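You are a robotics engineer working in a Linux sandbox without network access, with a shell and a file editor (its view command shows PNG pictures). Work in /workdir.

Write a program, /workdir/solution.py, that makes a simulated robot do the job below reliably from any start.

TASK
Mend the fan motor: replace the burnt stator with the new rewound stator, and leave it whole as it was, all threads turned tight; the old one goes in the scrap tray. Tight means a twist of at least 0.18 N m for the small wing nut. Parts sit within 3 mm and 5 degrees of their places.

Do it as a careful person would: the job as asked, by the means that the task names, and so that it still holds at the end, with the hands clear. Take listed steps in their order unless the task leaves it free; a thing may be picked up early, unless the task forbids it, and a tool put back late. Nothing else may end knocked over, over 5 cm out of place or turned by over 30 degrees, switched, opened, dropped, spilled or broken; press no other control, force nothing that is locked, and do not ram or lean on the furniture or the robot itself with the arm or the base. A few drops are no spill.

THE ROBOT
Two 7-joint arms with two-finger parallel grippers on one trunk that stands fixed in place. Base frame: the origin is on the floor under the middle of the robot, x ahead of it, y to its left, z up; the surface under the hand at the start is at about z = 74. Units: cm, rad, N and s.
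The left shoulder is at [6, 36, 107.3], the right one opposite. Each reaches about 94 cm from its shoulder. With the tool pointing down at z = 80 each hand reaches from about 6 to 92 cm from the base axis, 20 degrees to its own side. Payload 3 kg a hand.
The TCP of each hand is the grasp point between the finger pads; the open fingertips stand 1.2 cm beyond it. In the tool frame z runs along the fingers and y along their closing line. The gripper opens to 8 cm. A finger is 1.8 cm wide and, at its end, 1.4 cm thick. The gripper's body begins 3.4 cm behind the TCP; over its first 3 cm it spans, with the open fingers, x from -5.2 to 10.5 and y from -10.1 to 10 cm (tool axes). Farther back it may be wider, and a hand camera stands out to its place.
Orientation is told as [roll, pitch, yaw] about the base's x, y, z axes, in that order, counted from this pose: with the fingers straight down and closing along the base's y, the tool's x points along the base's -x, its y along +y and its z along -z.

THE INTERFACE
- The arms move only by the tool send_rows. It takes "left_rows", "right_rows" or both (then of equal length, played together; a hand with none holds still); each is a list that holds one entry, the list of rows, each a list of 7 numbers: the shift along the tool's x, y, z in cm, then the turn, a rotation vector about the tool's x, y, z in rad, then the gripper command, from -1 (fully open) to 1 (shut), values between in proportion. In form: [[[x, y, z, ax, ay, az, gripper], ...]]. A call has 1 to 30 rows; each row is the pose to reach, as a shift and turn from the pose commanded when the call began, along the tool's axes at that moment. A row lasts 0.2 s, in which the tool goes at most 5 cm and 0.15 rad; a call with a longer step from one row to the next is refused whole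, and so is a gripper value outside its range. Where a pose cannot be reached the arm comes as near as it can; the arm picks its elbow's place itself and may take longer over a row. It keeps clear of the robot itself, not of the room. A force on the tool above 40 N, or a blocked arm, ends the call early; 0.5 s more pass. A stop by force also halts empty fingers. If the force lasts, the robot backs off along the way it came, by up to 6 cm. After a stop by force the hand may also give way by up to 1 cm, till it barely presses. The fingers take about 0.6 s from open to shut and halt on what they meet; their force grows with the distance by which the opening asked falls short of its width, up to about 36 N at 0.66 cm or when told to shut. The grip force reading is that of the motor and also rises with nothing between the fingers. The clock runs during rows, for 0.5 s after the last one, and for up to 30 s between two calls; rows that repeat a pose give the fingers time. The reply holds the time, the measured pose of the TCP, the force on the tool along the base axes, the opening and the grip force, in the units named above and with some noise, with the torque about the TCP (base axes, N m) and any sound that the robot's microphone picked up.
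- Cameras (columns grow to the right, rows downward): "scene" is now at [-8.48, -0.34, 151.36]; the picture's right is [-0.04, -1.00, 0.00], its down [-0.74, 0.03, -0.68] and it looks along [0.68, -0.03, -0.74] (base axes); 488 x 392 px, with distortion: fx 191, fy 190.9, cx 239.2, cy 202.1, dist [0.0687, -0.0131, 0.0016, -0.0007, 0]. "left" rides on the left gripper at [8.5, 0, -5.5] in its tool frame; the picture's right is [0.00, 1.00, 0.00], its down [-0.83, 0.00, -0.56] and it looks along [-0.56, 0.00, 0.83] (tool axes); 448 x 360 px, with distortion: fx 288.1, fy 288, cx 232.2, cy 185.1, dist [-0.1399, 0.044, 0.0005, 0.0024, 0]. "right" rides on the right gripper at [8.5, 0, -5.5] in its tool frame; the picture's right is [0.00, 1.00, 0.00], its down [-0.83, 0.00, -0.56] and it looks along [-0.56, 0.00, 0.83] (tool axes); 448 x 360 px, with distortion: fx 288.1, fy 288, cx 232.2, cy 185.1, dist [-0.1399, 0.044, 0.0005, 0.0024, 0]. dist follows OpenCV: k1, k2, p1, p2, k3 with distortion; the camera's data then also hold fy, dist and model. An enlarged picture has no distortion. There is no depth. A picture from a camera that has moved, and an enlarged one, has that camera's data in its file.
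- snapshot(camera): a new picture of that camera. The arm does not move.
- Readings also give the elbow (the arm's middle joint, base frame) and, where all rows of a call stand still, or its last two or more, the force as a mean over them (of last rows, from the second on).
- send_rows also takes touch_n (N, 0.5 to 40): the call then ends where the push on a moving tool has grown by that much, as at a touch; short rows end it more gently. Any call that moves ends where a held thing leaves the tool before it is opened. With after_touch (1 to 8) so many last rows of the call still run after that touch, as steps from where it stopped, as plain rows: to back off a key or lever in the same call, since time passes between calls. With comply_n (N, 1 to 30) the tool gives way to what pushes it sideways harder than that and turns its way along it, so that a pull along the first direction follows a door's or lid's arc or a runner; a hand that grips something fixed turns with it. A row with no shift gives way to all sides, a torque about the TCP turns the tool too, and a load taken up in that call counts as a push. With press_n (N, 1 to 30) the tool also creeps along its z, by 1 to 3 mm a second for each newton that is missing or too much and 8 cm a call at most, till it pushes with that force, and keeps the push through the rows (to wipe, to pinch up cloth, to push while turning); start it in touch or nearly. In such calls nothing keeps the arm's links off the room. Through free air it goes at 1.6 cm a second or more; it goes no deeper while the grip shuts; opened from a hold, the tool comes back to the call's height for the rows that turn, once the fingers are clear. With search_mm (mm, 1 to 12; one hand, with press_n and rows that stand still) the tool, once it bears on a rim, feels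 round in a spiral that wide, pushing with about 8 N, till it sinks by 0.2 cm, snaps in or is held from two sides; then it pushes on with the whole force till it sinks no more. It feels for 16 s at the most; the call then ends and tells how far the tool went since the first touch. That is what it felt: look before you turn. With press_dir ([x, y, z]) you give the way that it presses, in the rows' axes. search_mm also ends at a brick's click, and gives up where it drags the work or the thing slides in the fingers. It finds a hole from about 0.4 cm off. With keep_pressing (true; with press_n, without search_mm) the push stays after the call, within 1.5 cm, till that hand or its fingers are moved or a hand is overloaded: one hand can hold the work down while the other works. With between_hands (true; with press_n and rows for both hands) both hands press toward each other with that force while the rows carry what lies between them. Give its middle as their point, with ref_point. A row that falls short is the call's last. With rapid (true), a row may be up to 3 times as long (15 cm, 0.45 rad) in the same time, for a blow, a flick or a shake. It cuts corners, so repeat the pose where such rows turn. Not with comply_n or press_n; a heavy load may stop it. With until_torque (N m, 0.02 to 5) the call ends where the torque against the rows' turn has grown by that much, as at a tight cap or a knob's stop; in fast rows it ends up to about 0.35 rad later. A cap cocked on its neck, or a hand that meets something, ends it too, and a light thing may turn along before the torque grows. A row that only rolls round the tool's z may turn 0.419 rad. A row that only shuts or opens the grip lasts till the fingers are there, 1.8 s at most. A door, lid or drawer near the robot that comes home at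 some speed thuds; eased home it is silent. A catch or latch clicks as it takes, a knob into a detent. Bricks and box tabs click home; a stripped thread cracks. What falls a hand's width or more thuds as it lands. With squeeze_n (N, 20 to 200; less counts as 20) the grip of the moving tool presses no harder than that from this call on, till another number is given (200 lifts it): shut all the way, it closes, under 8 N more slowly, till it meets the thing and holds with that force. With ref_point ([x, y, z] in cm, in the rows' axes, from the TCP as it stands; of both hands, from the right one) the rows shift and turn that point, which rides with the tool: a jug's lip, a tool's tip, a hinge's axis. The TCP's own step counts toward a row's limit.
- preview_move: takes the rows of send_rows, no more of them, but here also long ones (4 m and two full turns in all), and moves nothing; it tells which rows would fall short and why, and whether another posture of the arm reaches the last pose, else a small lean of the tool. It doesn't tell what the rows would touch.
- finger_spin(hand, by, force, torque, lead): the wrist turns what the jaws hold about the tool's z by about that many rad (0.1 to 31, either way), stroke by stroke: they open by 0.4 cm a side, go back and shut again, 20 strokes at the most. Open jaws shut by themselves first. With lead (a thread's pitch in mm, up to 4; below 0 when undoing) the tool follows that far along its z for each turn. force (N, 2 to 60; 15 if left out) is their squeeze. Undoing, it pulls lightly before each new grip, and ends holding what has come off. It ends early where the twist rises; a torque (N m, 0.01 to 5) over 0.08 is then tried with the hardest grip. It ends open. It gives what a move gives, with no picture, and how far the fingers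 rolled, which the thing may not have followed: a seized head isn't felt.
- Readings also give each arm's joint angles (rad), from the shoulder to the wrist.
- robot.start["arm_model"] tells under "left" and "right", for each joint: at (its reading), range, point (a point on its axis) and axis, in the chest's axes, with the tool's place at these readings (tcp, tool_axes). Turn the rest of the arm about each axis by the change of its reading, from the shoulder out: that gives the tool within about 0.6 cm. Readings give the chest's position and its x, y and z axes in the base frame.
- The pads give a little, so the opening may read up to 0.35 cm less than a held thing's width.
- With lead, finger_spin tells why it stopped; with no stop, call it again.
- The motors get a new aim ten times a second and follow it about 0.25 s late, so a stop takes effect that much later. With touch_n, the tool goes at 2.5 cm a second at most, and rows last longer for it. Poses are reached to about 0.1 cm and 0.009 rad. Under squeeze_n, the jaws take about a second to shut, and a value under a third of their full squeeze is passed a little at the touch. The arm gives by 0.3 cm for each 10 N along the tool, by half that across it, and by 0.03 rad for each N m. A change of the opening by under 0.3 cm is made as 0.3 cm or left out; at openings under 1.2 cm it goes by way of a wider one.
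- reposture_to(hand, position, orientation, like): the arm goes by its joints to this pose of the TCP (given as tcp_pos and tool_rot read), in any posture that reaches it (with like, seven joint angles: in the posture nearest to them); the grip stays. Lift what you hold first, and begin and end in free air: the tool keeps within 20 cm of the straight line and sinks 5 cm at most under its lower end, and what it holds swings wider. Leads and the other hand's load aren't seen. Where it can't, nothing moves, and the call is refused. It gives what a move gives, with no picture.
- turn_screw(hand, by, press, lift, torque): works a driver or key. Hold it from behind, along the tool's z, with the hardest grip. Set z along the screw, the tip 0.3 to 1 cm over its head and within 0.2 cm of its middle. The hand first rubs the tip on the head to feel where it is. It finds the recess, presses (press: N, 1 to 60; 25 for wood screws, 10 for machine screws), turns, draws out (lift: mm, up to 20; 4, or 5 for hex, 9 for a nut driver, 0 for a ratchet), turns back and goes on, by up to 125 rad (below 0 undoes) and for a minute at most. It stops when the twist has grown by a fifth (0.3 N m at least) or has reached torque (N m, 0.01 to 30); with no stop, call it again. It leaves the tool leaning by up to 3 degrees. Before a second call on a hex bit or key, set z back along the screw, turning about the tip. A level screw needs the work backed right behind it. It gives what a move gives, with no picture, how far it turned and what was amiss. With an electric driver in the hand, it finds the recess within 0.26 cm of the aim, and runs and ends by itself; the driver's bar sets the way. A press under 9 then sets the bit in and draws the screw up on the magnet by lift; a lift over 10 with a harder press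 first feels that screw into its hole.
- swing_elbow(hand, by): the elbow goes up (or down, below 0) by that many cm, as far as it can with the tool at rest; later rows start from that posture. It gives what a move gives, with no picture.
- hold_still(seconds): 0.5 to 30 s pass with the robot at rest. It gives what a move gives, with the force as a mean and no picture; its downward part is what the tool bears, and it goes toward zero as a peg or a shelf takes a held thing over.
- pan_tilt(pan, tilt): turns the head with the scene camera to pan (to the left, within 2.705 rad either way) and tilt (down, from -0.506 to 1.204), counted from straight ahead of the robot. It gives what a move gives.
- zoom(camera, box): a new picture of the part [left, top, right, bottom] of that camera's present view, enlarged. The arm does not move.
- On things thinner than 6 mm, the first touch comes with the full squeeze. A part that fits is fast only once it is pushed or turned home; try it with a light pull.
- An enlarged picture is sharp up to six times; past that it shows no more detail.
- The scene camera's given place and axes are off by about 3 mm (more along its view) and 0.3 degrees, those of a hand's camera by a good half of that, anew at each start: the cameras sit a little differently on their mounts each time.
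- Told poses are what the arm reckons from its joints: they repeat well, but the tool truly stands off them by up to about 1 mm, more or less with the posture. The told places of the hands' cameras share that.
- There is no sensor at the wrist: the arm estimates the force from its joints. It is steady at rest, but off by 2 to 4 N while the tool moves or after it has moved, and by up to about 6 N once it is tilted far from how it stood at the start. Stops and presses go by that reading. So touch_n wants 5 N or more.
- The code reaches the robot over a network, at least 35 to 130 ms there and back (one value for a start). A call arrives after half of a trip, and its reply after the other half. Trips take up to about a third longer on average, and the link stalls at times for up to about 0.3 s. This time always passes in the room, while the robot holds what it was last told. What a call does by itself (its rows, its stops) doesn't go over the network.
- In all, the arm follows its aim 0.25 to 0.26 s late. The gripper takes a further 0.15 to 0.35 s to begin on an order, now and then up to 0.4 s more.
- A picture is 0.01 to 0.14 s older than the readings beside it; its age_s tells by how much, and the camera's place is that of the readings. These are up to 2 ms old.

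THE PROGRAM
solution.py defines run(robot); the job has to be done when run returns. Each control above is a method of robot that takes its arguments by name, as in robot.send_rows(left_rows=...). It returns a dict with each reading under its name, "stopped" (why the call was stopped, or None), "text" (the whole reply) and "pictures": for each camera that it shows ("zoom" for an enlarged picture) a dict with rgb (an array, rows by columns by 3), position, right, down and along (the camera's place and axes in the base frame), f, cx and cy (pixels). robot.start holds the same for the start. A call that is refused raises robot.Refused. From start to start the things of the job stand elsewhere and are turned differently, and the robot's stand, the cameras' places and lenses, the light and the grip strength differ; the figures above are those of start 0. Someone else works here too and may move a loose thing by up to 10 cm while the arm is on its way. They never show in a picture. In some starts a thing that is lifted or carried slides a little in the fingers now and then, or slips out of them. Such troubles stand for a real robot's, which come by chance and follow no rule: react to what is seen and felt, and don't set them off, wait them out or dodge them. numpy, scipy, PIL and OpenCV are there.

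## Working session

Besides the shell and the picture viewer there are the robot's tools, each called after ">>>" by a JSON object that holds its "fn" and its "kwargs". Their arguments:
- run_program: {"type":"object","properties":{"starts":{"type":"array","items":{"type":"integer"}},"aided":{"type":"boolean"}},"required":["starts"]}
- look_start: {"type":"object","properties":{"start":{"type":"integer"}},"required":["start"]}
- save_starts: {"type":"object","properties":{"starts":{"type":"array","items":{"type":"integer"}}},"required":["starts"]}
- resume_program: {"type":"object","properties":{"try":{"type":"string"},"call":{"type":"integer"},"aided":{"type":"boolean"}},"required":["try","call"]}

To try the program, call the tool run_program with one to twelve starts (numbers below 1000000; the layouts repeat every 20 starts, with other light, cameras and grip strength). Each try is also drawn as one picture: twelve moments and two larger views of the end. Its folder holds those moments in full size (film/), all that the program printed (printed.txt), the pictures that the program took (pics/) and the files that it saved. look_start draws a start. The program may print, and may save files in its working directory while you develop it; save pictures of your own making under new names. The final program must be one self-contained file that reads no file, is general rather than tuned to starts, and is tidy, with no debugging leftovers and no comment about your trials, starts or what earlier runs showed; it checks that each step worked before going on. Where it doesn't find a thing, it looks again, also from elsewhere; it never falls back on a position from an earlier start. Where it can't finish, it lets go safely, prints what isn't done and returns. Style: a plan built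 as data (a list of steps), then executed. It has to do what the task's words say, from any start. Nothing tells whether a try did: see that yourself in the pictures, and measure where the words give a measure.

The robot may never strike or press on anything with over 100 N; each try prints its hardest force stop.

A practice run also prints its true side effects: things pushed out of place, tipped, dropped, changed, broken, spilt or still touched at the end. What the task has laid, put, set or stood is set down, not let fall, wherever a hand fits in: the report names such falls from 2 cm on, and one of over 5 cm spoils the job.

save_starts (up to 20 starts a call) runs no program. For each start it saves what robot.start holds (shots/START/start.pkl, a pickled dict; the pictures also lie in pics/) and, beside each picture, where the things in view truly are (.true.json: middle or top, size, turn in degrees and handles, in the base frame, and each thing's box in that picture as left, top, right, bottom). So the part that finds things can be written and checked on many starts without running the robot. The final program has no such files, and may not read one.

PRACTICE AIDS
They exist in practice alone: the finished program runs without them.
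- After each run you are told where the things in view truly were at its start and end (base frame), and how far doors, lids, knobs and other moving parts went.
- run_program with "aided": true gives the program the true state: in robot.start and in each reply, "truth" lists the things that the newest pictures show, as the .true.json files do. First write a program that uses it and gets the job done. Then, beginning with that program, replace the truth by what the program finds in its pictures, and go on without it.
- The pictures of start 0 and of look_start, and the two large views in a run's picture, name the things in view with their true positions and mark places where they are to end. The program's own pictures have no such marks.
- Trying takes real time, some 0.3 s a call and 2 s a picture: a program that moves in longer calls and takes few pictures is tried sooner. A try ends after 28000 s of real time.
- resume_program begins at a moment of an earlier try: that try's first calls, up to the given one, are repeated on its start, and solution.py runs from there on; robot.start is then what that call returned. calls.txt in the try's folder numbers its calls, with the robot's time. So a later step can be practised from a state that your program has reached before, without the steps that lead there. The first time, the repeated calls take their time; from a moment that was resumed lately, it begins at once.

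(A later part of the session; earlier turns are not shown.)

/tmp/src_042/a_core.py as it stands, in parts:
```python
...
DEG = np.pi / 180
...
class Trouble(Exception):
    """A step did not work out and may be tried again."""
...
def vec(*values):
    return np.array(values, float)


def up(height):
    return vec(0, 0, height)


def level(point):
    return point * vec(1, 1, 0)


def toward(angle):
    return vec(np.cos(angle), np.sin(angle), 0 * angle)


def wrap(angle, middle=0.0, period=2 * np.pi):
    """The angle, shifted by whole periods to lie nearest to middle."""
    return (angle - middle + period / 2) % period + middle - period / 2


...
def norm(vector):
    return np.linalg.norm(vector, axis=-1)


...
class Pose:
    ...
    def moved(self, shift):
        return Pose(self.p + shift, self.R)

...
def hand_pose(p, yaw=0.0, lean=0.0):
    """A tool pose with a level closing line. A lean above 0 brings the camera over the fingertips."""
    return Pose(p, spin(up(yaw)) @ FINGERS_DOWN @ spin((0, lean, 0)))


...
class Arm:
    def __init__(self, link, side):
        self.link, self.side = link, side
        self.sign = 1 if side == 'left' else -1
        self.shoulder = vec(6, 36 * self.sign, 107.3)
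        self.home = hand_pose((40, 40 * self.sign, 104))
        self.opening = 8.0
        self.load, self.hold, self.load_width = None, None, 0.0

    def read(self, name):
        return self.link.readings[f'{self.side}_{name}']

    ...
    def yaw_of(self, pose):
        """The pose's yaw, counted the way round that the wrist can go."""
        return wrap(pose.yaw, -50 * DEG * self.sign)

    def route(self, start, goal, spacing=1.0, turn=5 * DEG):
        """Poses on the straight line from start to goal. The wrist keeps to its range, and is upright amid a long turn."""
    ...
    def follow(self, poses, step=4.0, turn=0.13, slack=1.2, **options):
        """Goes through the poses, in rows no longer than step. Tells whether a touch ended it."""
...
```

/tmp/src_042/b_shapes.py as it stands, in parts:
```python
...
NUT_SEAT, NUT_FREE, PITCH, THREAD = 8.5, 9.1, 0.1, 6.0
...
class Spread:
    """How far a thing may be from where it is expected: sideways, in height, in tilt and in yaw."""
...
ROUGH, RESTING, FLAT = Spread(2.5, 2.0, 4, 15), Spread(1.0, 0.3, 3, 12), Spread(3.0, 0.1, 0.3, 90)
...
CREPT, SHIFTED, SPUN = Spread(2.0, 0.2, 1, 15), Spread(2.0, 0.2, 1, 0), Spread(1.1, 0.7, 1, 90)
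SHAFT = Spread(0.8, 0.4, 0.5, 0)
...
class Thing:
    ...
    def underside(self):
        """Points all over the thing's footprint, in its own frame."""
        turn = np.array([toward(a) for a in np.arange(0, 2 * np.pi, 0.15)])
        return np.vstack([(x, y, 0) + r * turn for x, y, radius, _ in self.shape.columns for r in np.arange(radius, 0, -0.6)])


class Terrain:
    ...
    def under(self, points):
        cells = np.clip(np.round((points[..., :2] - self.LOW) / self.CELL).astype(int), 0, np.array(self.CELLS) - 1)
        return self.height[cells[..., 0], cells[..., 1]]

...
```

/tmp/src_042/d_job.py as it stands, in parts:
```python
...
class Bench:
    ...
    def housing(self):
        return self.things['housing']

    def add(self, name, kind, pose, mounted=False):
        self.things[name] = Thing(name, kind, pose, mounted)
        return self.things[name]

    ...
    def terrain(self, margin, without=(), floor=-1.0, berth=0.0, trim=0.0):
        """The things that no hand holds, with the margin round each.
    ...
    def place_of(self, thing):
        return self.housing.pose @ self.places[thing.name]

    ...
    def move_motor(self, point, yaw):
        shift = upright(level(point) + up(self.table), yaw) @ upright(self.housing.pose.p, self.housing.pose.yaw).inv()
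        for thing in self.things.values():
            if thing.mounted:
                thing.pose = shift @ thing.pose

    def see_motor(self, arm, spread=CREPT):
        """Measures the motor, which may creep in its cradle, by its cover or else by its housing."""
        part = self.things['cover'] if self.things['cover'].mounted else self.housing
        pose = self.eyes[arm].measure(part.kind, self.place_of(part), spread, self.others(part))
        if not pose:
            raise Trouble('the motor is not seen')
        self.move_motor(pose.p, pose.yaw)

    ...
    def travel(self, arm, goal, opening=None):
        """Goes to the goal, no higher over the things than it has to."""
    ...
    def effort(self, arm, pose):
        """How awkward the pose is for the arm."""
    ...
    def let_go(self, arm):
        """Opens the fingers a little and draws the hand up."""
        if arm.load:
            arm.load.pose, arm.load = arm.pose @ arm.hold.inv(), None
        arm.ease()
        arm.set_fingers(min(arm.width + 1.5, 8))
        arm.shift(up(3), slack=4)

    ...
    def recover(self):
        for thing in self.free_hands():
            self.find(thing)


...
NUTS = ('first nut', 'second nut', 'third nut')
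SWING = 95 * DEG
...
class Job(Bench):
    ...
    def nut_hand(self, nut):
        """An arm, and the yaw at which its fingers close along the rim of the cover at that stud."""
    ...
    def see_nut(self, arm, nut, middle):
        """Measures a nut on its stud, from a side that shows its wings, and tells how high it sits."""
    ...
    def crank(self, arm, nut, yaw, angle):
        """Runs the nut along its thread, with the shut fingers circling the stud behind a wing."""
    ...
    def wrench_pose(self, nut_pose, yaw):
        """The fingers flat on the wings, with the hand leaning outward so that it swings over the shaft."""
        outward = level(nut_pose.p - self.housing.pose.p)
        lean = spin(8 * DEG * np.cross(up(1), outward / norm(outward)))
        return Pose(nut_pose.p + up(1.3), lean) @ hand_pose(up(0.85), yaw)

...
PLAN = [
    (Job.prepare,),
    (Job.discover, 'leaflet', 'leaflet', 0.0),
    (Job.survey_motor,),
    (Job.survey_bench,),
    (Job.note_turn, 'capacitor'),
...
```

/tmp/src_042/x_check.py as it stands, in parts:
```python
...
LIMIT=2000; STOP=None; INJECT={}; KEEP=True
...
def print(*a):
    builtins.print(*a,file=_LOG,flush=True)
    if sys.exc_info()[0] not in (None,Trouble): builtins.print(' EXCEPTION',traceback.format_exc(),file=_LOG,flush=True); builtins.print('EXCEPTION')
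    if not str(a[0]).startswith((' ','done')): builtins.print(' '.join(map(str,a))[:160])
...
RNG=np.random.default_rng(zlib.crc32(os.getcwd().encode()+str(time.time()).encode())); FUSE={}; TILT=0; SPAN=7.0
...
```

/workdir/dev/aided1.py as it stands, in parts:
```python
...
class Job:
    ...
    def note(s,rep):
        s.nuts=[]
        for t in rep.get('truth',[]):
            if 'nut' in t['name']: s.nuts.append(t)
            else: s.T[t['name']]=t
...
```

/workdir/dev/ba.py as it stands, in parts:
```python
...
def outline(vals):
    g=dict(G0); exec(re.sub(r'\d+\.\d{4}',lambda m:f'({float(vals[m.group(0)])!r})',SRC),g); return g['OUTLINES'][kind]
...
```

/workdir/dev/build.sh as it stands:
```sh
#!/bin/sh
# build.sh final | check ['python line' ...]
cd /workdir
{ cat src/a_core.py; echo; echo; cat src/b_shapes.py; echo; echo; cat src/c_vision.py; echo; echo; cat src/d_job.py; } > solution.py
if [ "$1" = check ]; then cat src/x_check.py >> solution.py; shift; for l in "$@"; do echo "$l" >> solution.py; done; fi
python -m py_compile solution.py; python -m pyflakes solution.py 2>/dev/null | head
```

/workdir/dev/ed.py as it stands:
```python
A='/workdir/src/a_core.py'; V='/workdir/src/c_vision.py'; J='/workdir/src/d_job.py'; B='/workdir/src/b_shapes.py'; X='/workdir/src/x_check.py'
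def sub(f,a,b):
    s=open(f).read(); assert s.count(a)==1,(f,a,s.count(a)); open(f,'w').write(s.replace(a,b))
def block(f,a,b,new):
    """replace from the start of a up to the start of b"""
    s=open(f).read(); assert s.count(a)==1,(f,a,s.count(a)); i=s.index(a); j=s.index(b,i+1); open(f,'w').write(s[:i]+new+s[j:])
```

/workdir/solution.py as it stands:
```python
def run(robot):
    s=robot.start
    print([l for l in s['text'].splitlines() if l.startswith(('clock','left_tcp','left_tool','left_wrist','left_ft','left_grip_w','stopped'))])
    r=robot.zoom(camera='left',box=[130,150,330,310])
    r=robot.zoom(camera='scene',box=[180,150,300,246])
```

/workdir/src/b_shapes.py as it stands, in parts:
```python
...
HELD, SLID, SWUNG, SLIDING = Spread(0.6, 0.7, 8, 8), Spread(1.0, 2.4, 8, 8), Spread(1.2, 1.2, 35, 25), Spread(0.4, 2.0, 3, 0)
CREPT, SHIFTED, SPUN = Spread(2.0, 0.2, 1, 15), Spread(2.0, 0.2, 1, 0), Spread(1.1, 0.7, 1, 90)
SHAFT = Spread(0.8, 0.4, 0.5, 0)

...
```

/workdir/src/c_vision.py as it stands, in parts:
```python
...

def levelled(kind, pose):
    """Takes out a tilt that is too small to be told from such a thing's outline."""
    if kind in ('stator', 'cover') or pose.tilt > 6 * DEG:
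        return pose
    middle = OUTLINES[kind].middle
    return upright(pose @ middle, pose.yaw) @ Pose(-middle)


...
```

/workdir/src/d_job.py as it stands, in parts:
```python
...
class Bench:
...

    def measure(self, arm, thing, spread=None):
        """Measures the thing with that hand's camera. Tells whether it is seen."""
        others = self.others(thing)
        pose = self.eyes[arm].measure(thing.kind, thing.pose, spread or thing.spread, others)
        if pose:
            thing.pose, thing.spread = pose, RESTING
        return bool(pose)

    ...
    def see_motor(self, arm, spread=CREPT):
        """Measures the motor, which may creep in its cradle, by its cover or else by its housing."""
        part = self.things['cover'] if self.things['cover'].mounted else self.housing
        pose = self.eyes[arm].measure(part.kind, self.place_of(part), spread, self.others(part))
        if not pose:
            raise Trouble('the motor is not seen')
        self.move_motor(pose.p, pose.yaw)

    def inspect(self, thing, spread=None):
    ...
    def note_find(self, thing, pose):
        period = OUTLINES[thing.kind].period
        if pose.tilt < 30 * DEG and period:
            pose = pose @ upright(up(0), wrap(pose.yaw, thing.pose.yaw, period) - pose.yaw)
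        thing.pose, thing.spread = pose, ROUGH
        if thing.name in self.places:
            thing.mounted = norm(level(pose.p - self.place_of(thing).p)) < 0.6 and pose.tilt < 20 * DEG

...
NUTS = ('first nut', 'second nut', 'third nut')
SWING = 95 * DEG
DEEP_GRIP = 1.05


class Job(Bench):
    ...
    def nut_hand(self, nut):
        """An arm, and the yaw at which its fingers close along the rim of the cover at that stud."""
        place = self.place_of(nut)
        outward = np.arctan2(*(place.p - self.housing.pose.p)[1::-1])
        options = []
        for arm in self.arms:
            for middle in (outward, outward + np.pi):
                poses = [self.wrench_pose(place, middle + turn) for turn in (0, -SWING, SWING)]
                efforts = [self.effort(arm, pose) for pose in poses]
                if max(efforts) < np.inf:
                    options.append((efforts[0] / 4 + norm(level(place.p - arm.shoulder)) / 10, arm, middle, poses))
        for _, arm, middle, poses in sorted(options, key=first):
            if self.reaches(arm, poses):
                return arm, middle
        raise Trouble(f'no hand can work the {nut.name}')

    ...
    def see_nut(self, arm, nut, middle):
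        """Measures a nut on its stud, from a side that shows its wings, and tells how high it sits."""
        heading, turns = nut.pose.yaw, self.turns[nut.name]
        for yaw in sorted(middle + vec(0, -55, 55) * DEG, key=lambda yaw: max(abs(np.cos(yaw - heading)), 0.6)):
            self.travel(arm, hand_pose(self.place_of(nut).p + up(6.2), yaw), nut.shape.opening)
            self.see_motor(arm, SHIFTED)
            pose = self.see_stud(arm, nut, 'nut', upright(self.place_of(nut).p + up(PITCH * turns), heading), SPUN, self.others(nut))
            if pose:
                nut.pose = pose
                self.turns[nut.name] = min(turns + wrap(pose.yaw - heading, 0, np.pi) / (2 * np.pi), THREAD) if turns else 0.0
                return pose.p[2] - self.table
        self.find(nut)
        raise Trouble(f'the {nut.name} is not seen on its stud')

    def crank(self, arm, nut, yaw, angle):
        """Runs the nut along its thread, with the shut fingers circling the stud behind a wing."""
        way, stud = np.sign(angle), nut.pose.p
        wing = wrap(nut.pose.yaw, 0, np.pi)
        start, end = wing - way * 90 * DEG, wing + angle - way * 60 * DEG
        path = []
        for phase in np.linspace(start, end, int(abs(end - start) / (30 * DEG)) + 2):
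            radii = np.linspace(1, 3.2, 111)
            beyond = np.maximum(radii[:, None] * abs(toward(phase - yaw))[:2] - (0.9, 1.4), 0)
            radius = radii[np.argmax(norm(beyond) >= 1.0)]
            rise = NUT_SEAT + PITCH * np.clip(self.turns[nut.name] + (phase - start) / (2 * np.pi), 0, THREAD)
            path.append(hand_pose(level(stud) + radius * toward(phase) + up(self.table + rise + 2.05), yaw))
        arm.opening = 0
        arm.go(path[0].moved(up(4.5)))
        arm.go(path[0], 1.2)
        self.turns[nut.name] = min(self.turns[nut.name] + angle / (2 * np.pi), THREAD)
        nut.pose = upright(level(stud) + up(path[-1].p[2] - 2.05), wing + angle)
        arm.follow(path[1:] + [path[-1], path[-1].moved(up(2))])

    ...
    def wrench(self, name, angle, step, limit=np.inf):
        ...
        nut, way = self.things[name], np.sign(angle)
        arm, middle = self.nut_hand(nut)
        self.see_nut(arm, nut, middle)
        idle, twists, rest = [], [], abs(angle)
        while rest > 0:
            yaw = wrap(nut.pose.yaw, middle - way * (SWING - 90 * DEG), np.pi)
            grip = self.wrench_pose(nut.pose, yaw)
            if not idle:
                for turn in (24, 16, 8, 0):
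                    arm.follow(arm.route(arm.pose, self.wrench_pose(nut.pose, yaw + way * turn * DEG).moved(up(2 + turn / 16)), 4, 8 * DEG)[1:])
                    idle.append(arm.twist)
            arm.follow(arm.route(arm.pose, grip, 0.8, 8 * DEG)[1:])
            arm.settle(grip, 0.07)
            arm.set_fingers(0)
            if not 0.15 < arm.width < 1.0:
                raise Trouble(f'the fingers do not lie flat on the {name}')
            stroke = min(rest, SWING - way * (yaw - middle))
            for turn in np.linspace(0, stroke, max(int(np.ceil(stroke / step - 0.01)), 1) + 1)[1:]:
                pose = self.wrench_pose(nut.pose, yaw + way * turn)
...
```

View /tmp/lk.png

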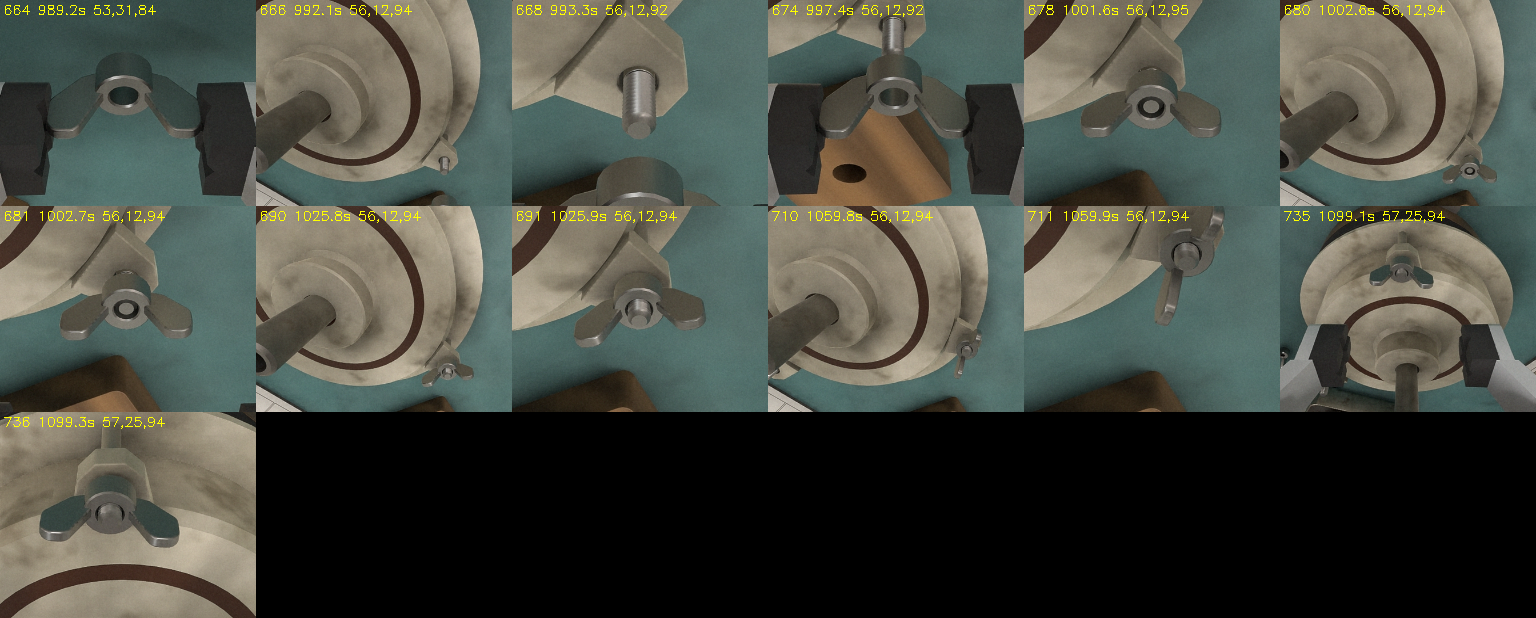

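```bash
cd /workdir && python - <<'E'
exec(open('dev/ed.py').read())
sub(V,'''def levelled(kind, pose):
    """Takes out a tilt that is too small to be told from such a thing's outline."""
    if kind in ('stator', 'cover') or pose.tilt > 6 * DEG:''','''def levelled(kind, pose, limit=6 * DEG):
    """Takes out a tilt that is too small to be told from such a thing's outline."""
    if kind in ('stator', 'cover') or pose.tilt > limit:''')
sub(J,'''    def measure(self, arm, thing, spread=None):
        """Measures the thing with that hand's camera. Tells whether it is seen."""
        others = self.others(thing)
        pose = self.eyes[arm].measure(thing.kind, thing.pose, spread or thing.spread, others)
        if pose:
            thing.pose, thing.spread = pose, RESTING
''','''    def note(self, thing, pose, spread):
        """Notes where a thing is. With nothing but the mat under it, it does not stand aslant."""
        free = self.terrain(0.5, [thing]).under(pose @ thing.underside()).max() < self.table
        thing.pose, thing.spread = levelled(thing.kind, pose, free * 20 * DEG), spread

    def measure(self, arm, thing, spread=None):
        """Measures the thing with that hand's camera. Tells whether it is seen."""
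        others = self.others(thing)
        pose = self.eyes[arm].measure(thing.kind, thing.pose, spread or thing.spread, others)
        if pose:
            self.note(thing, pose, RESTING)
''')
sub(J,"        thing.pose, thing.spread = pose, ROUGH\n","        self.note(thing, pose, ROUGH)\n")
sub(J,'''        pose = self.eyes[arm].measure(part.kind, self.place_of(part), spread, self.others(part))
        if not pose:
            raise Trouble('the motor is not seen')
        self.move_motor(pose.p, pose.yaw)
''','''        for doubt in (spread, TURNED):
            pose = self.eyes[arm].measure(part.kind, self.place_of(part), doubt, self.others(part))
            if pose:
                return self.move_motor(pose.p, pose.yaw)
        raise Trouble('the motor is not seen')
''')
sub(B,"CREPT, SHIFTED, SPUN = Spread(2.0, 0.2, 1, 15), Spread(2.0, 0.2, 1, 0), Spread(1.1, 0.7, 1, 90)\nSHAFT = Spread(0.8, 0.4, 0.5, 0)",
      "SHIFTED, CREPT, TURNED = Spread(2.0, 0.2, 1, 0), Spread(2.0, 0.2, 1, 15), Spread(2.5, 0.2, 1, 45)\nSPUN, SHAFT = Spread(1.1, 0.7, 1, 90), Spread(0.8, 0.4, 0.5, 0)")
sub(J,'''        for yaw in sorted(middle + vec(0, -55, 55) * DEG, key=lambda yaw: max(abs(np.cos(yaw - heading)), 0.6)):
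            self.travel(arm, hand_pose(self.place_of(nut).p + up(6.2), yaw), nut.shape.opening)
            self.see_motor(arm, SHIFTED)
''','''        yaws = sorted(middle + vec(0, -55, 55) * DEG, key=lambda yaw: max(abs(np.cos(yaw - heading)), 0.6))
        for yaw, spread in zip(yaws[:1] + yaws, (SHIFTED, TURNED, TURNED, TURNED)):
            self.travel(arm, hand_pose(self.place_of(nut).p + up(6.2), yaw), nut.shape.opening)
            self.see_motor(arm, spread)
''')
sub(J,'''                efforts = [self.effort(arm, pose) for pose in poses]
                if max(efforts) < np.inf:
''','''                efforts = [self.effort(arm, pose) for pose in poses]
                if max(efforts) < np.inf and abs(arm.yaw_of(poses[0]) - arm.middle_yaw) + SWING + RUN_UP < np.pi:
''')
sub(J,"SWING = 95 * DEG\n","SWING, RUN_UP = 95 * DEG, 24 * DEG\n")
sub(J,'''                for turn in (24, 16, 8, 0):
                    arm.follow(arm.route(arm.pose, self.wrench_pose(nut.pose, yaw + way * turn * DEG).moved(up(2 + turn / 16)), 4, 8 * DEG)[1:])
''','''                for share in np.linspace(1, 0, 4):
                    pose = self.wrench_pose(nut.pose, yaw + way * share * RUN_UP).moved(up(2 + 1.5 * share))
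                    arm.follow(arm.route(arm.pose, pose, 4, 8 * DEG)[1:])
''')
sub(A,"        return wrap(pose.yaw, -50 * DEG * self.sign)\n","        return wrap(pose.yaw, self.middle_yaw)\n")
sub(A,"        self.home = hand_pose((40, 40 * self.sign, 104))\n","        self.home = hand_pose((40, 40 * self.sign, 104))\n        self.middle_yaw = -50 * DEG * self.sign\n")
sub(J,"            radius = radii[np.argmax(norm(beyond) >= 1.0)]\n","            radius = radii[np.argmax(norm(beyond) >= CRANK_GAP)]\n")
sub(J,"self.table + rise + 2.05), yaw))","self.table + rise + CRANK_HEIGHT), yaw))")
sub(J,"up(path[-1].p[2] - 2.05)","up(path[-1].p[2] - CRANK_HEIGHT)")
sub(J,"DEEP_GRIP = 1.05\n","CRANK_GAP, CRANK_HEIGHT = 1.0, 2.05\nDEEP_GRIP = 1.05\n")
E
grep -h -A1 -E 'WRENCH' runs/040_*/log.txt | grep WRENCH | awk '{print $2,$3,$5}' | sed 's/:.*//' | sort | uniq -c | sort -k2,2 -k4n | awk '{printf "%s %s x%s; ",$2,$4,$1}' | fold -w 200; echo; grep -h 'PREVIEW' runs/040_*/log.txt | cut -c1-150 | sed 's/[0-9.]\+/N/g' | sort | uniq -c | sort -rn | head -5
cat > dev/crank_test.py <<'E'
def stress(job,name):
    global CRANK_GAP,CRANK_HEIGHT
    nut=job.things[name]; arm,middle=job.nut_hand(nut); rel=middle-job.housing.pose.yaw
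    h=job.see_nut(arm,nut,middle)
    if job.turns[name]<1: job.crank(arm,nut,middle,2*np.pi*4.5); h=job.see_nut(arm,nut,middle)
    CRANK_GAP=RNG.choice([0.7,0.85,1.0]); CRANK_HEIGHT=RNG.choice([2.05,2.25]); off=RNG.choice([0,0.3])
    for what,turns in (('free',3),('down',-3),('up',2)):
        middle=job.housing.pose.yaw+rel
        before,y0,t0=nut.pose.p.copy(),nut.pose.yaw,job.turns[name]; d=off*toward(RNG.uniform(0,7)); nut.pose=nut.pose.moved(d); stop=''
        try: job.crank(arm,nut,middle,2*np.pi*turns)
        except Trouble as t: stop='STOP'+str(t)[35:45].replace(' ','_'); job.let_go(arm)
        want=nut.pose.yaw; h0=h; h=job.see_nut(arm,nut,middle)
        print(f"  CRANK {name[:5]} {what} gap {CRANK_GAP} height {CRANK_HEIGHT} off {off} moved {norm(level(nut.pose.p-before)):.2f} dz {h-h0:.2f} z {h:.2f} lag {wrap(nut.pose.yaw-want,0,np.pi)/DEG:.0f} motor {job.housing.pose.yaw/DEG:.0f} {stop}")
        if abs((h-NUT_SEAT)/PITCH-job.turns[name])>1.8: job.turns[name]=float(np.clip((h-NUT_SEAT)/PITCH,0.1,6))
KEEP=False; LIMIT=1900
STEPS=PLAN[:9]+[(stress,n) for n in NUTS for _ in range(3)]*6
E
dev/build.sh check; cat dev/crank_test.py >> solution.py
```

```text
first -66 x9; first -65 x3; first -26 x1; first -25 x1; first -20 x1; first -16 x1; first -15 x1; first -14 x1; first -12 x1; first -9 x2; first -6 x1; first -5 x1; first 20 x1; first 24 x1; first 26 
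x2; first 27 x1; first 28 x1; first 29 x3; first 30 x2; first 32 x1; first 39 x1; first 40 x1; first 41 x2; first 42 x3; first 44 x1; first 46 x2; second -85 x1; second -81 x1; second -80 x1; second -
79 x1; second -76 x1; second -75 x3; second -72 x1; second -68 x1; second -67 x1; second -66 x12; second -32 x1; second -31 x1; second -28 x2; second -27 x2; second -26 x2; second -25 x2; second -24 x
1; second -16 x2; second -15 x1; second -14 x1; second -13 x2; second -12 x3; second -11 x1; second -10 x1; third 33 x3; third 36 x1; third 37 x1; third 38 x1; third 39 x1; third 42 x1; third 44 x2; t
hird 46 x1; third 77 x1; third 78 x3; third 79 x1; third 80 x2; third 81 x1; third 83 x1; third 85 x1; third 88 x1; third 92 x2; third 94 x1; third 95 x3; third 96 x1; third 97 x1; third 99 x2; third 
103 x1; third 113 x3; third 114 x9; 
      8       PREVIEW right hand would fall short: row N, N, N (row N: the arm is stretched; short by N cm and N rad; another posture of the arm reaches
      5       PREVIEW right hand would fall short: row N, N (row N: the arm is stretched; short by N cm and N rad; no clear posture reaches the last pose 
      3       PREVIEW right hand would fall short: row N, N (row N: the arm is stretched; short by N cm and N rad; another posture of the arm reaches the 
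      2       PREVIEW right hand would fall short: row N, N, N, N (row N: the arm is stretched; short by N cm and N rad; another posture of the arm reac
      2       PREVIEW right hand would fall short: row N, N, N (row N: the arm is stretched; short by N cm and N rad; another posture of the arm reaches t
```

>>> {"fn": "run_program", "kwargs": {"starts": [90,96,79,88,83,85], "aided": true}}

```text
start 90: the program ran to its end; ended at 311 s after 223 calls; force stops 0; side effects: none; picture: runs/048_start90/film.png
truly, at the start (base frame, cm): rewound stator middle [76.2, 29.0, 81.7], turned -108.0 degrees; top cover middle [64.5, 10.0, 81.7], turned -90.0 degrees; clip-on capacitor middle [62.6, 8.5, 86.8], turned -120.0 degrees; small wing nut middle [71.5, 10.0, 83.4], turned -90.0 degrees; small wing nut middle [59.5, 16.9, 83.4], turned -90.0 degrees; small wing nut middle [59.5, 3.1, 83.4], turned -90.0 degrees; burnt stator middle [63.5, 10.0, 82.8], turned -90.0 degrees; scrap top [68.5, -22.0, 74.4], turned -90.0 degrees; motor housing middle [63.5, 10.0, 80.0], turned -90.0 degrees; scrap tray middle [68.5, -22.0, 75.5], turned -90.0 degrees; stator rest block middle [76.2, 29.0, 75.3], turned -108.0 degrees
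truly, at the end (base frame, cm): rewound stator middle [76.2, 29.0, 81.7], turned -108.0 degrees; top cover middle [64.5, 10.7, 81.7], turned -63.0 degrees; clip-on capacitor middle [54.8, 26.8, 76.6], turned -91.0 degrees; small wing nut middle [70.8, 13.9, 83.8], turned -28.0 degrees; small wing nut middle [57.0, 14.6, 83.4], turned 54.0 degrees; small wing nut middle [63.3, 2.3, 83.4], turned 51.0 degrees; burnt stator middle [63.7, 10.3, 82.8], turned -64.0 degrees; scrap top [68.5, -22.0, 74.4], turned -90.0 degrees; scrap tray middle [68.5, -22.0, 75.5], turned -90.0 degrees
stress first nut: no hand can work the first nut
stress first nut: no hand can work the first nut
stress first nut: no hand can work the first nut
stress first nut: no hand can work the first nut
stress first nut: no hand can work the first nut
stress first nut: no hand can work the first nut
stress first nut: no hand can work the first nut
stress first nut: no hand can work the first nut
stress first nut: no hand can work the first nut
Not done: stress first nut

start 96: the program ran to its end; ended at 441 s after 333 calls; force stops 0; side effects: none; picture: runs/048_start96/film.png
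truly, at the start (base frame, cm): rewound stator middle [57.5, 21.5, 79.8], turned 177.0 degrees; top cover middle [44.5, 5.0, 81.7], turned -90.0 degrees; clip-on capacitor middle [42.6, 3.5, 86.8], turned -120.0 degrees; small wing nut middle [51.5, 5.0, 83.4], turned -90.0 degrees; small wing nut middle [39.5, 11.9, 83.4], turned -90.0 degrees; small wing nut middle [39.5, -1.9, 83.4], turned -90.0 degrees; burnt stator middle [43.5, 5.0, 82.8], turned -90.0 degrees; scrap top [48.5, -27.0, 74.4], turned -90.0 degrees; stator rest block middle [48.5, 35.0, 75.3], turned -90.0 degrees; scrap tray middle [48.5, -27.0, 75.5], turned -90.0 degrees; motor housing middle [43.5, 5.0, 80.0], turned -90.0 degrees; motor leaflet middle [75.6, 11.5, 87.3], turned -86.0 degrees
truly, at the end (base frame, cm): rewound stator middle [57.5, 21.5, 79.8], turned 177.0 degrees; top cover middle [44.6, 4.7, 81.7], turned -96.0 degrees; clip-on capacitor middle [35.2, 21.3, 76.6], turned -90.0 degrees; small wing nut middle [54.5, 5.5, 74.6], turned 130.0 degrees; burnt stator middle [43.7, 4.8, 82.8], turned -95.0 degrees; scrap top [48.5, -27.0, 74.4], turned -90.0 degrees; stator rest block middle [48.5, 35.0, 75.3], turned -90.0 degrees; scrap tray middle [48.5, -27.0, 75.5], turned -90.0 degrees; motor housing middle [43.7, 4.8, 80.0], turned -96.0 degrees
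stress first nut: the first nut is not seen on its stud
stress first nut: the first nut is not seen on its stud
stress first nut: the first nut is not seen on its stud
stress first nut: the first nut is not seen on its stud
stress first nut: the first nut is not seen on its stud
stress first nut: the first nut is not seen on its stud
stress first nut: the first nut is not seen on its stud
stress first nut: the first nut is not seen on its stud
stress first nut: the first nut is not seen on its stud
Not done: stress first nut

start 79: the program ran to its end; ended at 745 s after 491 calls; force stops 7, the hardest at 53 N; side effects: none; picture: runs/048_start79/film.png
truly, at the start (base frame, cm): rewound stator middle [44.2, 16.5, 79.8], turned 175.0 degrees; top cover middle [44.4, 0.0, 81.7], turned -90.0 degrees; clip-on capacitor middle [42.6, -1.5, 86.8], turned -120.0 degrees; small wing nut middle [51.5, 0.0, 83.4], turned -90.0 degrees; small wing nut middle [39.5, -6.9, 83.4], turned -90.0 degrees; burnt stator middle [43.5, 0.0, 82.8], turned -90.0 degrees; scrap top [48.5, -32.0, 74.4], turned -90.0 degrees; motor leaflet middle [74.4, 6.6, 87.3], turned -94.0 degrees; stator rest block middle [48.5, 30.0, 75.3], turned -90.0 degrees; scrap tray middle [48.5, -32.0, 75.5], turned -90.0 degrees; motor housing middle [43.5, 0.0, 80.0], turned -90.0 degrees
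truly, at the end (base frame, cm): rewound stator middle [44.2, 16.5, 79.8], turned 175.0 degrees; top cover middle [44.2, 0.9, 81.7], turned -54.0 degrees; clip-on capacitor middle [38.0, 38.0, 76.6], turned -90.0 degrees; small wing nut middle [36.1, 3.6, 83.9], turned -150.0 degrees; burnt stator middle [43.5, 0.3, 82.8], turned -54.0 degrees; scrap top [48.5, -32.0, 74.4], turned -90.0 degrees; scrap tray middle [48.5, -32.0, 75.5], turned -90.0 degrees; stator rest block middle [48.5, 30.0, 75.3], turned -90.0 degrees
stress first nut: the first nut is not seen on its stud
stress first nut: the first nut is not seen on its stud
stress third nut: no hand can work the third nut
stress third nut: no hand can work the third nut
stress third nut: no hand can work the third nut
stress third nut: no hand can work the third nut
stress third nut: no hand can work the third nut
stress third nut: no hand can work the third nut
stress third nut: no hand can work the third nut
stress third nut: no hand can work the third nut
stress third nut: no hand can work the third nut
Not done: stress third nut

start 88: the program ran to its end; ended at 486 s after 363 calls; force stops 1, the hardest at 46 N; side effects: none; picture: runs/048_start88/film.png
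truly, at the start (base frame, cm): rewound stator middle [47.3, 26.4, 79.8], turned 178.0 degrees; top cover middle [44.5, 10.0, 81.7], turned -90.0 degrees; clip-on capacitor middle [42.6, 8.5, 86.8], turned -120.0 degrees; small wing nut middle [51.5, 10.0, 83.4], turned -90.0 degrees; small wing nut middle [39.5, 16.9, 83.4], turned -90.0 degrees; small wing nut middle [39.5, 3.1, 83.4], turned -90.0 degrees; burnt stator middle [43.5, 10.0, 82.8], turned -90.0 degrees; scrap top [48.5, -22.0, 74.4], turned -90.0 degrees; motor leaflet middle [68.4, 17.2, 87.3], turned -100.0 degrees; stator rest block middle [48.5, 40.0, 75.3], turned -90.0 degrees; scrap tray middle [48.5, -22.0, 75.5], turned -90.0 degrees; motor housing middle [43.5, 10.0, 80.0], turned -90.0 degrees
truly, at the end (base frame, cm): rewound stator middle [47.3, 26.4, 79.8], turned 178.0 degrees; top cover middle [44.5, 9.4, 81.7], turned -111.0 degrees; clip-on capacitor middle [36.6, 30.5, 76.6], turned -30.0 degrees; small wing nut middle [53.5, 12.8, 74.6], turned 40.0 degrees; burnt stator middle [43.7, 9.7, 82.8], turned -111.0 degrees; scrap top [48.5, -22.0, 74.4], turned -90.0 degrees; stator rest block middle [48.5, 40.0, 75.3], turned -90.0 degrees; scrap tray middle [48.5, -22.0, 75.5], turned -90.0 degrees; motor housing middle [43.7, 9.7, 80.0], turned -110.0 degrees; motor leaflet middle [68.4, 17.3, 87.3], turned -100.0 degrees
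stress first nut: the first nut is not seen on its stud
stress first nut: the first nut is not seen on its stud
stress first nut: the first nut is not seen on its stud
stress first nut: the first nut is not seen on its stud
stress first nut: the first nut is not seen on its stud
stress first nut: the first nut is not seen on its stud
stress first nut: the first nut is not seen on its stud
stress first nut: the first nut is not seen on its stud
stress first nut: the first nut is not seen on its stud
Not done: stress first nut

start 83: the program ran to its end; ended at 626 s after 406 calls; force stops 4, the hardest at 64 N; side effects: none; picture: runs/048_start83/film.png
truly, at the start (base frame, cm): rewound stator middle [61.0, 21.8, 81.7], turned -83.0 degrees; top cover middle [59.4, -5.0, 81.7], turned -90.0 degrees; clip-on capacitor middle [57.6, -6.5, 86.8], turned -120.0 degrees; small wing nut middle [66.5, -5.0, 83.4], turned -90.0 degrees; small wing nut middle [54.5, 1.9, 83.4], turned -90.0 degrees; small wing nut middle [54.5, -11.9, 83.4], turned -90.0 degrees; burnt stator middle [58.5, -5.0, 82.8], turned -90.0 degrees; scrap top [63.5, -37.0, 74.4], turned -90.0 degrees; stator rest block middle [61.0, 21.8, 75.3], turned -83.0 degrees; motor housing middle [58.5, -5.0, 80.0], turned -90.0 degrees; scrap tray middle [63.5, -37.0, 75.5], turned -90.0 degrees
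truly, at the end (base frame, cm): rewound stator middle [61.0, 21.8, 81.7], turned -83.0 degrees; thrust ring middle [58.7, -5.4, 82.6], turned -132.0 degrees; top cover middle [59.3, -6.1, 81.7], turned -134.0 degrees; clip-on capacitor middle [46.4, 10.0, 76.6], turned -91.0 degrees; small wing nut middle [64.4, -11.0, 84.0], turned 106.0 degrees; small wing nut middle [60.6, 2.4, 83.9], turned -96.0 degrees; small wing nut middle [51.0, -7.6, 83.4], turned -21.0 degrees; burnt stator middle [58.7, -5.4, 82.8], turned -133.0 degrees; scrap top [63.5, -37.0, 74.4], turned -90.0 degrees; scrap tray middle [63.5, -37.0, 75.5], turned -90.0 degrees; stator rest block middle [61.0, 21.8, 75.3], turned -83.0 degrees
stress second nut: the second nut is not seen on its stud
stress second nut: the second nut is not seen on its stud
stress second nut: the second nut is not seen on its stud
stress second nut: no hand can work the second nut
stress second nut: no hand can work the second nut
stress second nut: no hand can work the second nut
stress second nut: no hand can work the second nut
stress second nut: no hand can work the second nut
stress second nut: no hand can work the second nut
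Not done: stress second nut

start 85: the program ran to its end; ended at 1179 s after 671 calls; force stops 3, the hardest at 56 N; side effects: none; picture: runs/048_start85/film.png
truly, at the start (base frame, cm): rewound stator middle [65.4, 18.7, 81.7], turned -115.0 degrees; top cover middle [59.4, -5.0, 81.7], turned -90.0 degrees; clip-on capacitor middle [57.6, -6.5, 86.8], turned -120.0 degrees; small wing nut middle [66.5, -5.0, 83.4], turned -90.0 degrees; small wing nut middle [54.5, 1.9, 83.4], turned -90.0 degrees; small wing nut middle [54.5, -11.9, 83.4], turned -90.0 degrees; burnt stator middle [58.5, -5.0, 82.8], turned -90.0 degrees; scrap top [63.5, -37.0, 74.4], turned -90.0 degrees; stator rest block middle [65.4, 18.7, 75.3], turned -115.0 degrees; motor housing middle [58.5, -5.0, 80.0], turned -90.0 degrees; scrap tray middle [63.5, -37.0, 75.5], turned -90.0 degrees; motor leaflet middle [89.0, -1.2, 87.3], turned -102.0 degrees
truly, at the end (base frame, cm): rewound stator middle [65.4, 18.7, 81.7], turned -115.0 degrees; top cover middle [59.6, -4.5, 81.7], turned -76.0 degrees; clip-on capacitor middle [49.2, 13.0, 76.6], turned -89.0 degrees; small wing nut middle [66.4, -2.8, 83.9], turned -102.0 degrees; small wing nut middle [53.2, 5.4, 74.6], turned 52.0 degrees; small wing nut middle [56.5, -12.5, 83.4], turned 40.0 degrees; burnt stator middle [58.7, -4.8, 82.8], turned -80.0 degrees; scrap top [63.5, -37.0, 74.4], turned -90.0 degrees; scrap tray middle [63.5, -37.0, 75.5], turned -90.0 degrees; stator rest block middle [65.4, 18.7, 75.3], turned -115.0 degrees
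stress first nut: the first nut is not seen on its stud
stress second nut: the second nut is not seen on its stud
stress second nut: the second nut is not seen on its stud
stress second nut: the second nut is not seen on its stud
stress second nut: the second nut is not seen on its stud
stress second nut: the second nut is not seen on its stud
stress second nut: the second nut is not seen on its stud
stress second nut: the second nut is not seen on its stud
stress second nut: the second nut is not seen on its stud
stress second nut: the second nut is not seen on its stud
Not done: stress second nut
```

```bash
cd /workdir; grep -h CRANK runs/048_*/log.txt | awk '{print $3,$5,$7,$9,"moved",$11,"dz",$13,"z",$15,"lag",$17,"motor",$19,$20}' | sort -s -k1,1 -k4,4n -k2,2n -k3,3n | column -c 200 | head -120
```

```text
bash: column: command not found
```

```bash
cd /workdir && cat > dev/crank_stats.py <<'E'
import sys,glob,collections
R=collections.defaultdict(list)
for f in sorted(glob.glob(f'/workdir/runs/{sys.argv[1]}/log.txt')):
    for l in open(f):
        w=l.split()
        if w[:1]==['CRANK']: R[(w[2],w[8],w[4],w[6])].append(w[10]+('S' if 'STOP' in l else '')+(f"(L{w[16]})" if abs(float(w[16]))>35 else ''))
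for k in sorted(R): print(k[0],'off',k[1],'gap',k[2],'h',k[3],':',' '.join(R[k]))
E
python dev/crank_stats.py '048_*'
```

```text
down off 0.0 gap 0.7 h 2.05 : 0.46S 0.54S(L80)
down off 0.0 gap 1.0 h 2.05 : 0.03(L40) 0.03(L44)
down off 0.3 gap 0.7 h 2.25 : 2.29S 0.75(L62) 0.50
down off 0.3 gap 0.85 h 2.05 : 0.31 0.30 0.14 0.27(L49) 0.36(L41)
down off 0.3 gap 1.0 h 2.05 : 0.16
down off 0.3 gap 1.0 h 2.25 : 0.49S(L-50) 0.19
free off 0.0 gap 0.7 h 2.05 : 0.12 0.05 3.12
free off 0.0 gap 0.7 h 2.25 : 2.63S
free off 0.0 gap 1.0 h 2.05 : 0.08 0.10(L-37)
free off 0.3 gap 0.7 h 2.25 : 2.29S(L85) 1.69 0.43S(L89)
free off 0.3 gap 0.85 h 2.05 : 0.35 0.81S(L-82) 0.26 0.20 0.07 0.33(L42)
free off 0.3 gap 1.0 h 2.05 : 0.15
free off 0.3 gap 1.0 h 2.25 : 0.08 0.21 1.14
up off 0.0 gap 0.7 h 2.05 : 0.08 0.33(L-36)
up off 0.0 gap 1.0 h 2.05 : 0.04(L-40) 0.03(L-43)
up off 0.3 gap 0.7 h 2.25 : 1.75S(L-74) 0.18 1.40S(L41)
up off 0.3 gap 0.85 h 2.05 : 0.17(L63) 1.13S(L50) 0.90S 0.14 0.10
up off 0.3 gap 1.0 h 2.05 : 0.04
up off 0.3 gap 1.0 h 2.25 : 0.26 2.87(L55)
```

```bash
cd /workdir && cat > dev/crank_test.py <<'E'
GRID_=[(1.0,2.05),(1.0,1.85),(1.1,1.95),(1.1,1.75),(1.2,1.85),(1.2,2.05)]; N_=[int(RNG.integers(6))]; GONE=set()
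def stress(job,name):
    if name in GONE: return
    try: trial(job,name)
    except Trouble as t: print('  GONE',name,t); GONE.add(name); job.recover()
def trial(job,name):
    global CRANK_GAP,CRANK_HEIGHT
    nut=job.things[name]; arm,middle=job.nut_hand(nut); rel=middle-job.housing.pose.yaw
    h=job.see_nut(arm,nut,middle); CRANK_GAP,CRANK_HEIGHT=1.05,1.95
    if job.turns[name]<1: job.crank(arm,nut,middle,2*np.pi*4.5); h=job.see_nut(arm,nut,middle)
    N_[0]+=1; CRANK_GAP,CRANK_HEIGHT=GRID_[N_[0]%len(GRID_)]; off=0.25
    for what,turns in (('free',3),('down',-3),('up',2)):
        middle=job.housing.pose.yaw+rel
        before,y0,t0=nut.pose.p.copy(),nut.pose.yaw,job.turns[name]; a=RNG.uniform(0,2*np.pi); d=off*toward(a); nut.pose=nut.pose.moved(d); stop=''
        try: job.crank(arm,nut,middle,2*np.pi*turns)
        except Trouble as t: stop='STOP'+str(t)[35:45].replace(' ','_'); job.let_go(arm)
        want=nut.pose.yaw; h0=h; h=job.see_nut(arm,nut,middle)
        print(f"  CRANK {name[:5]} {what} gap {CRANK_GAP} height {CRANK_HEIGHT} off {off} moved {norm(level(nut.pose.p-before)):.2f} dz {h-h0:.2f} z {h:.2f} lag {wrap(nut.pose.yaw-want,0,np.pi)/DEG:.0f} motor {job.housing.pose.yaw/DEG:.0f} dir {wrap(a-middle)/DEG:.0f} {stop}")
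        if abs((h-NUT_SEAT)/PITCH-job.turns[name])>1.8: job.turns[name]=float(np.clip((h-NUT_SEAT)/PITCH,0.1,6))
KEEP=False; LIMIT=1700
STEPS=PLAN[:9]+[(stress,n) for n in NUTS for _ in range(3)]*3
E
sed -i 's/>35/>70/' dev/crank_stats.py; dev/build.sh check; cat dev/crank_test.py >> solution.py
```

```text
(no output)
```

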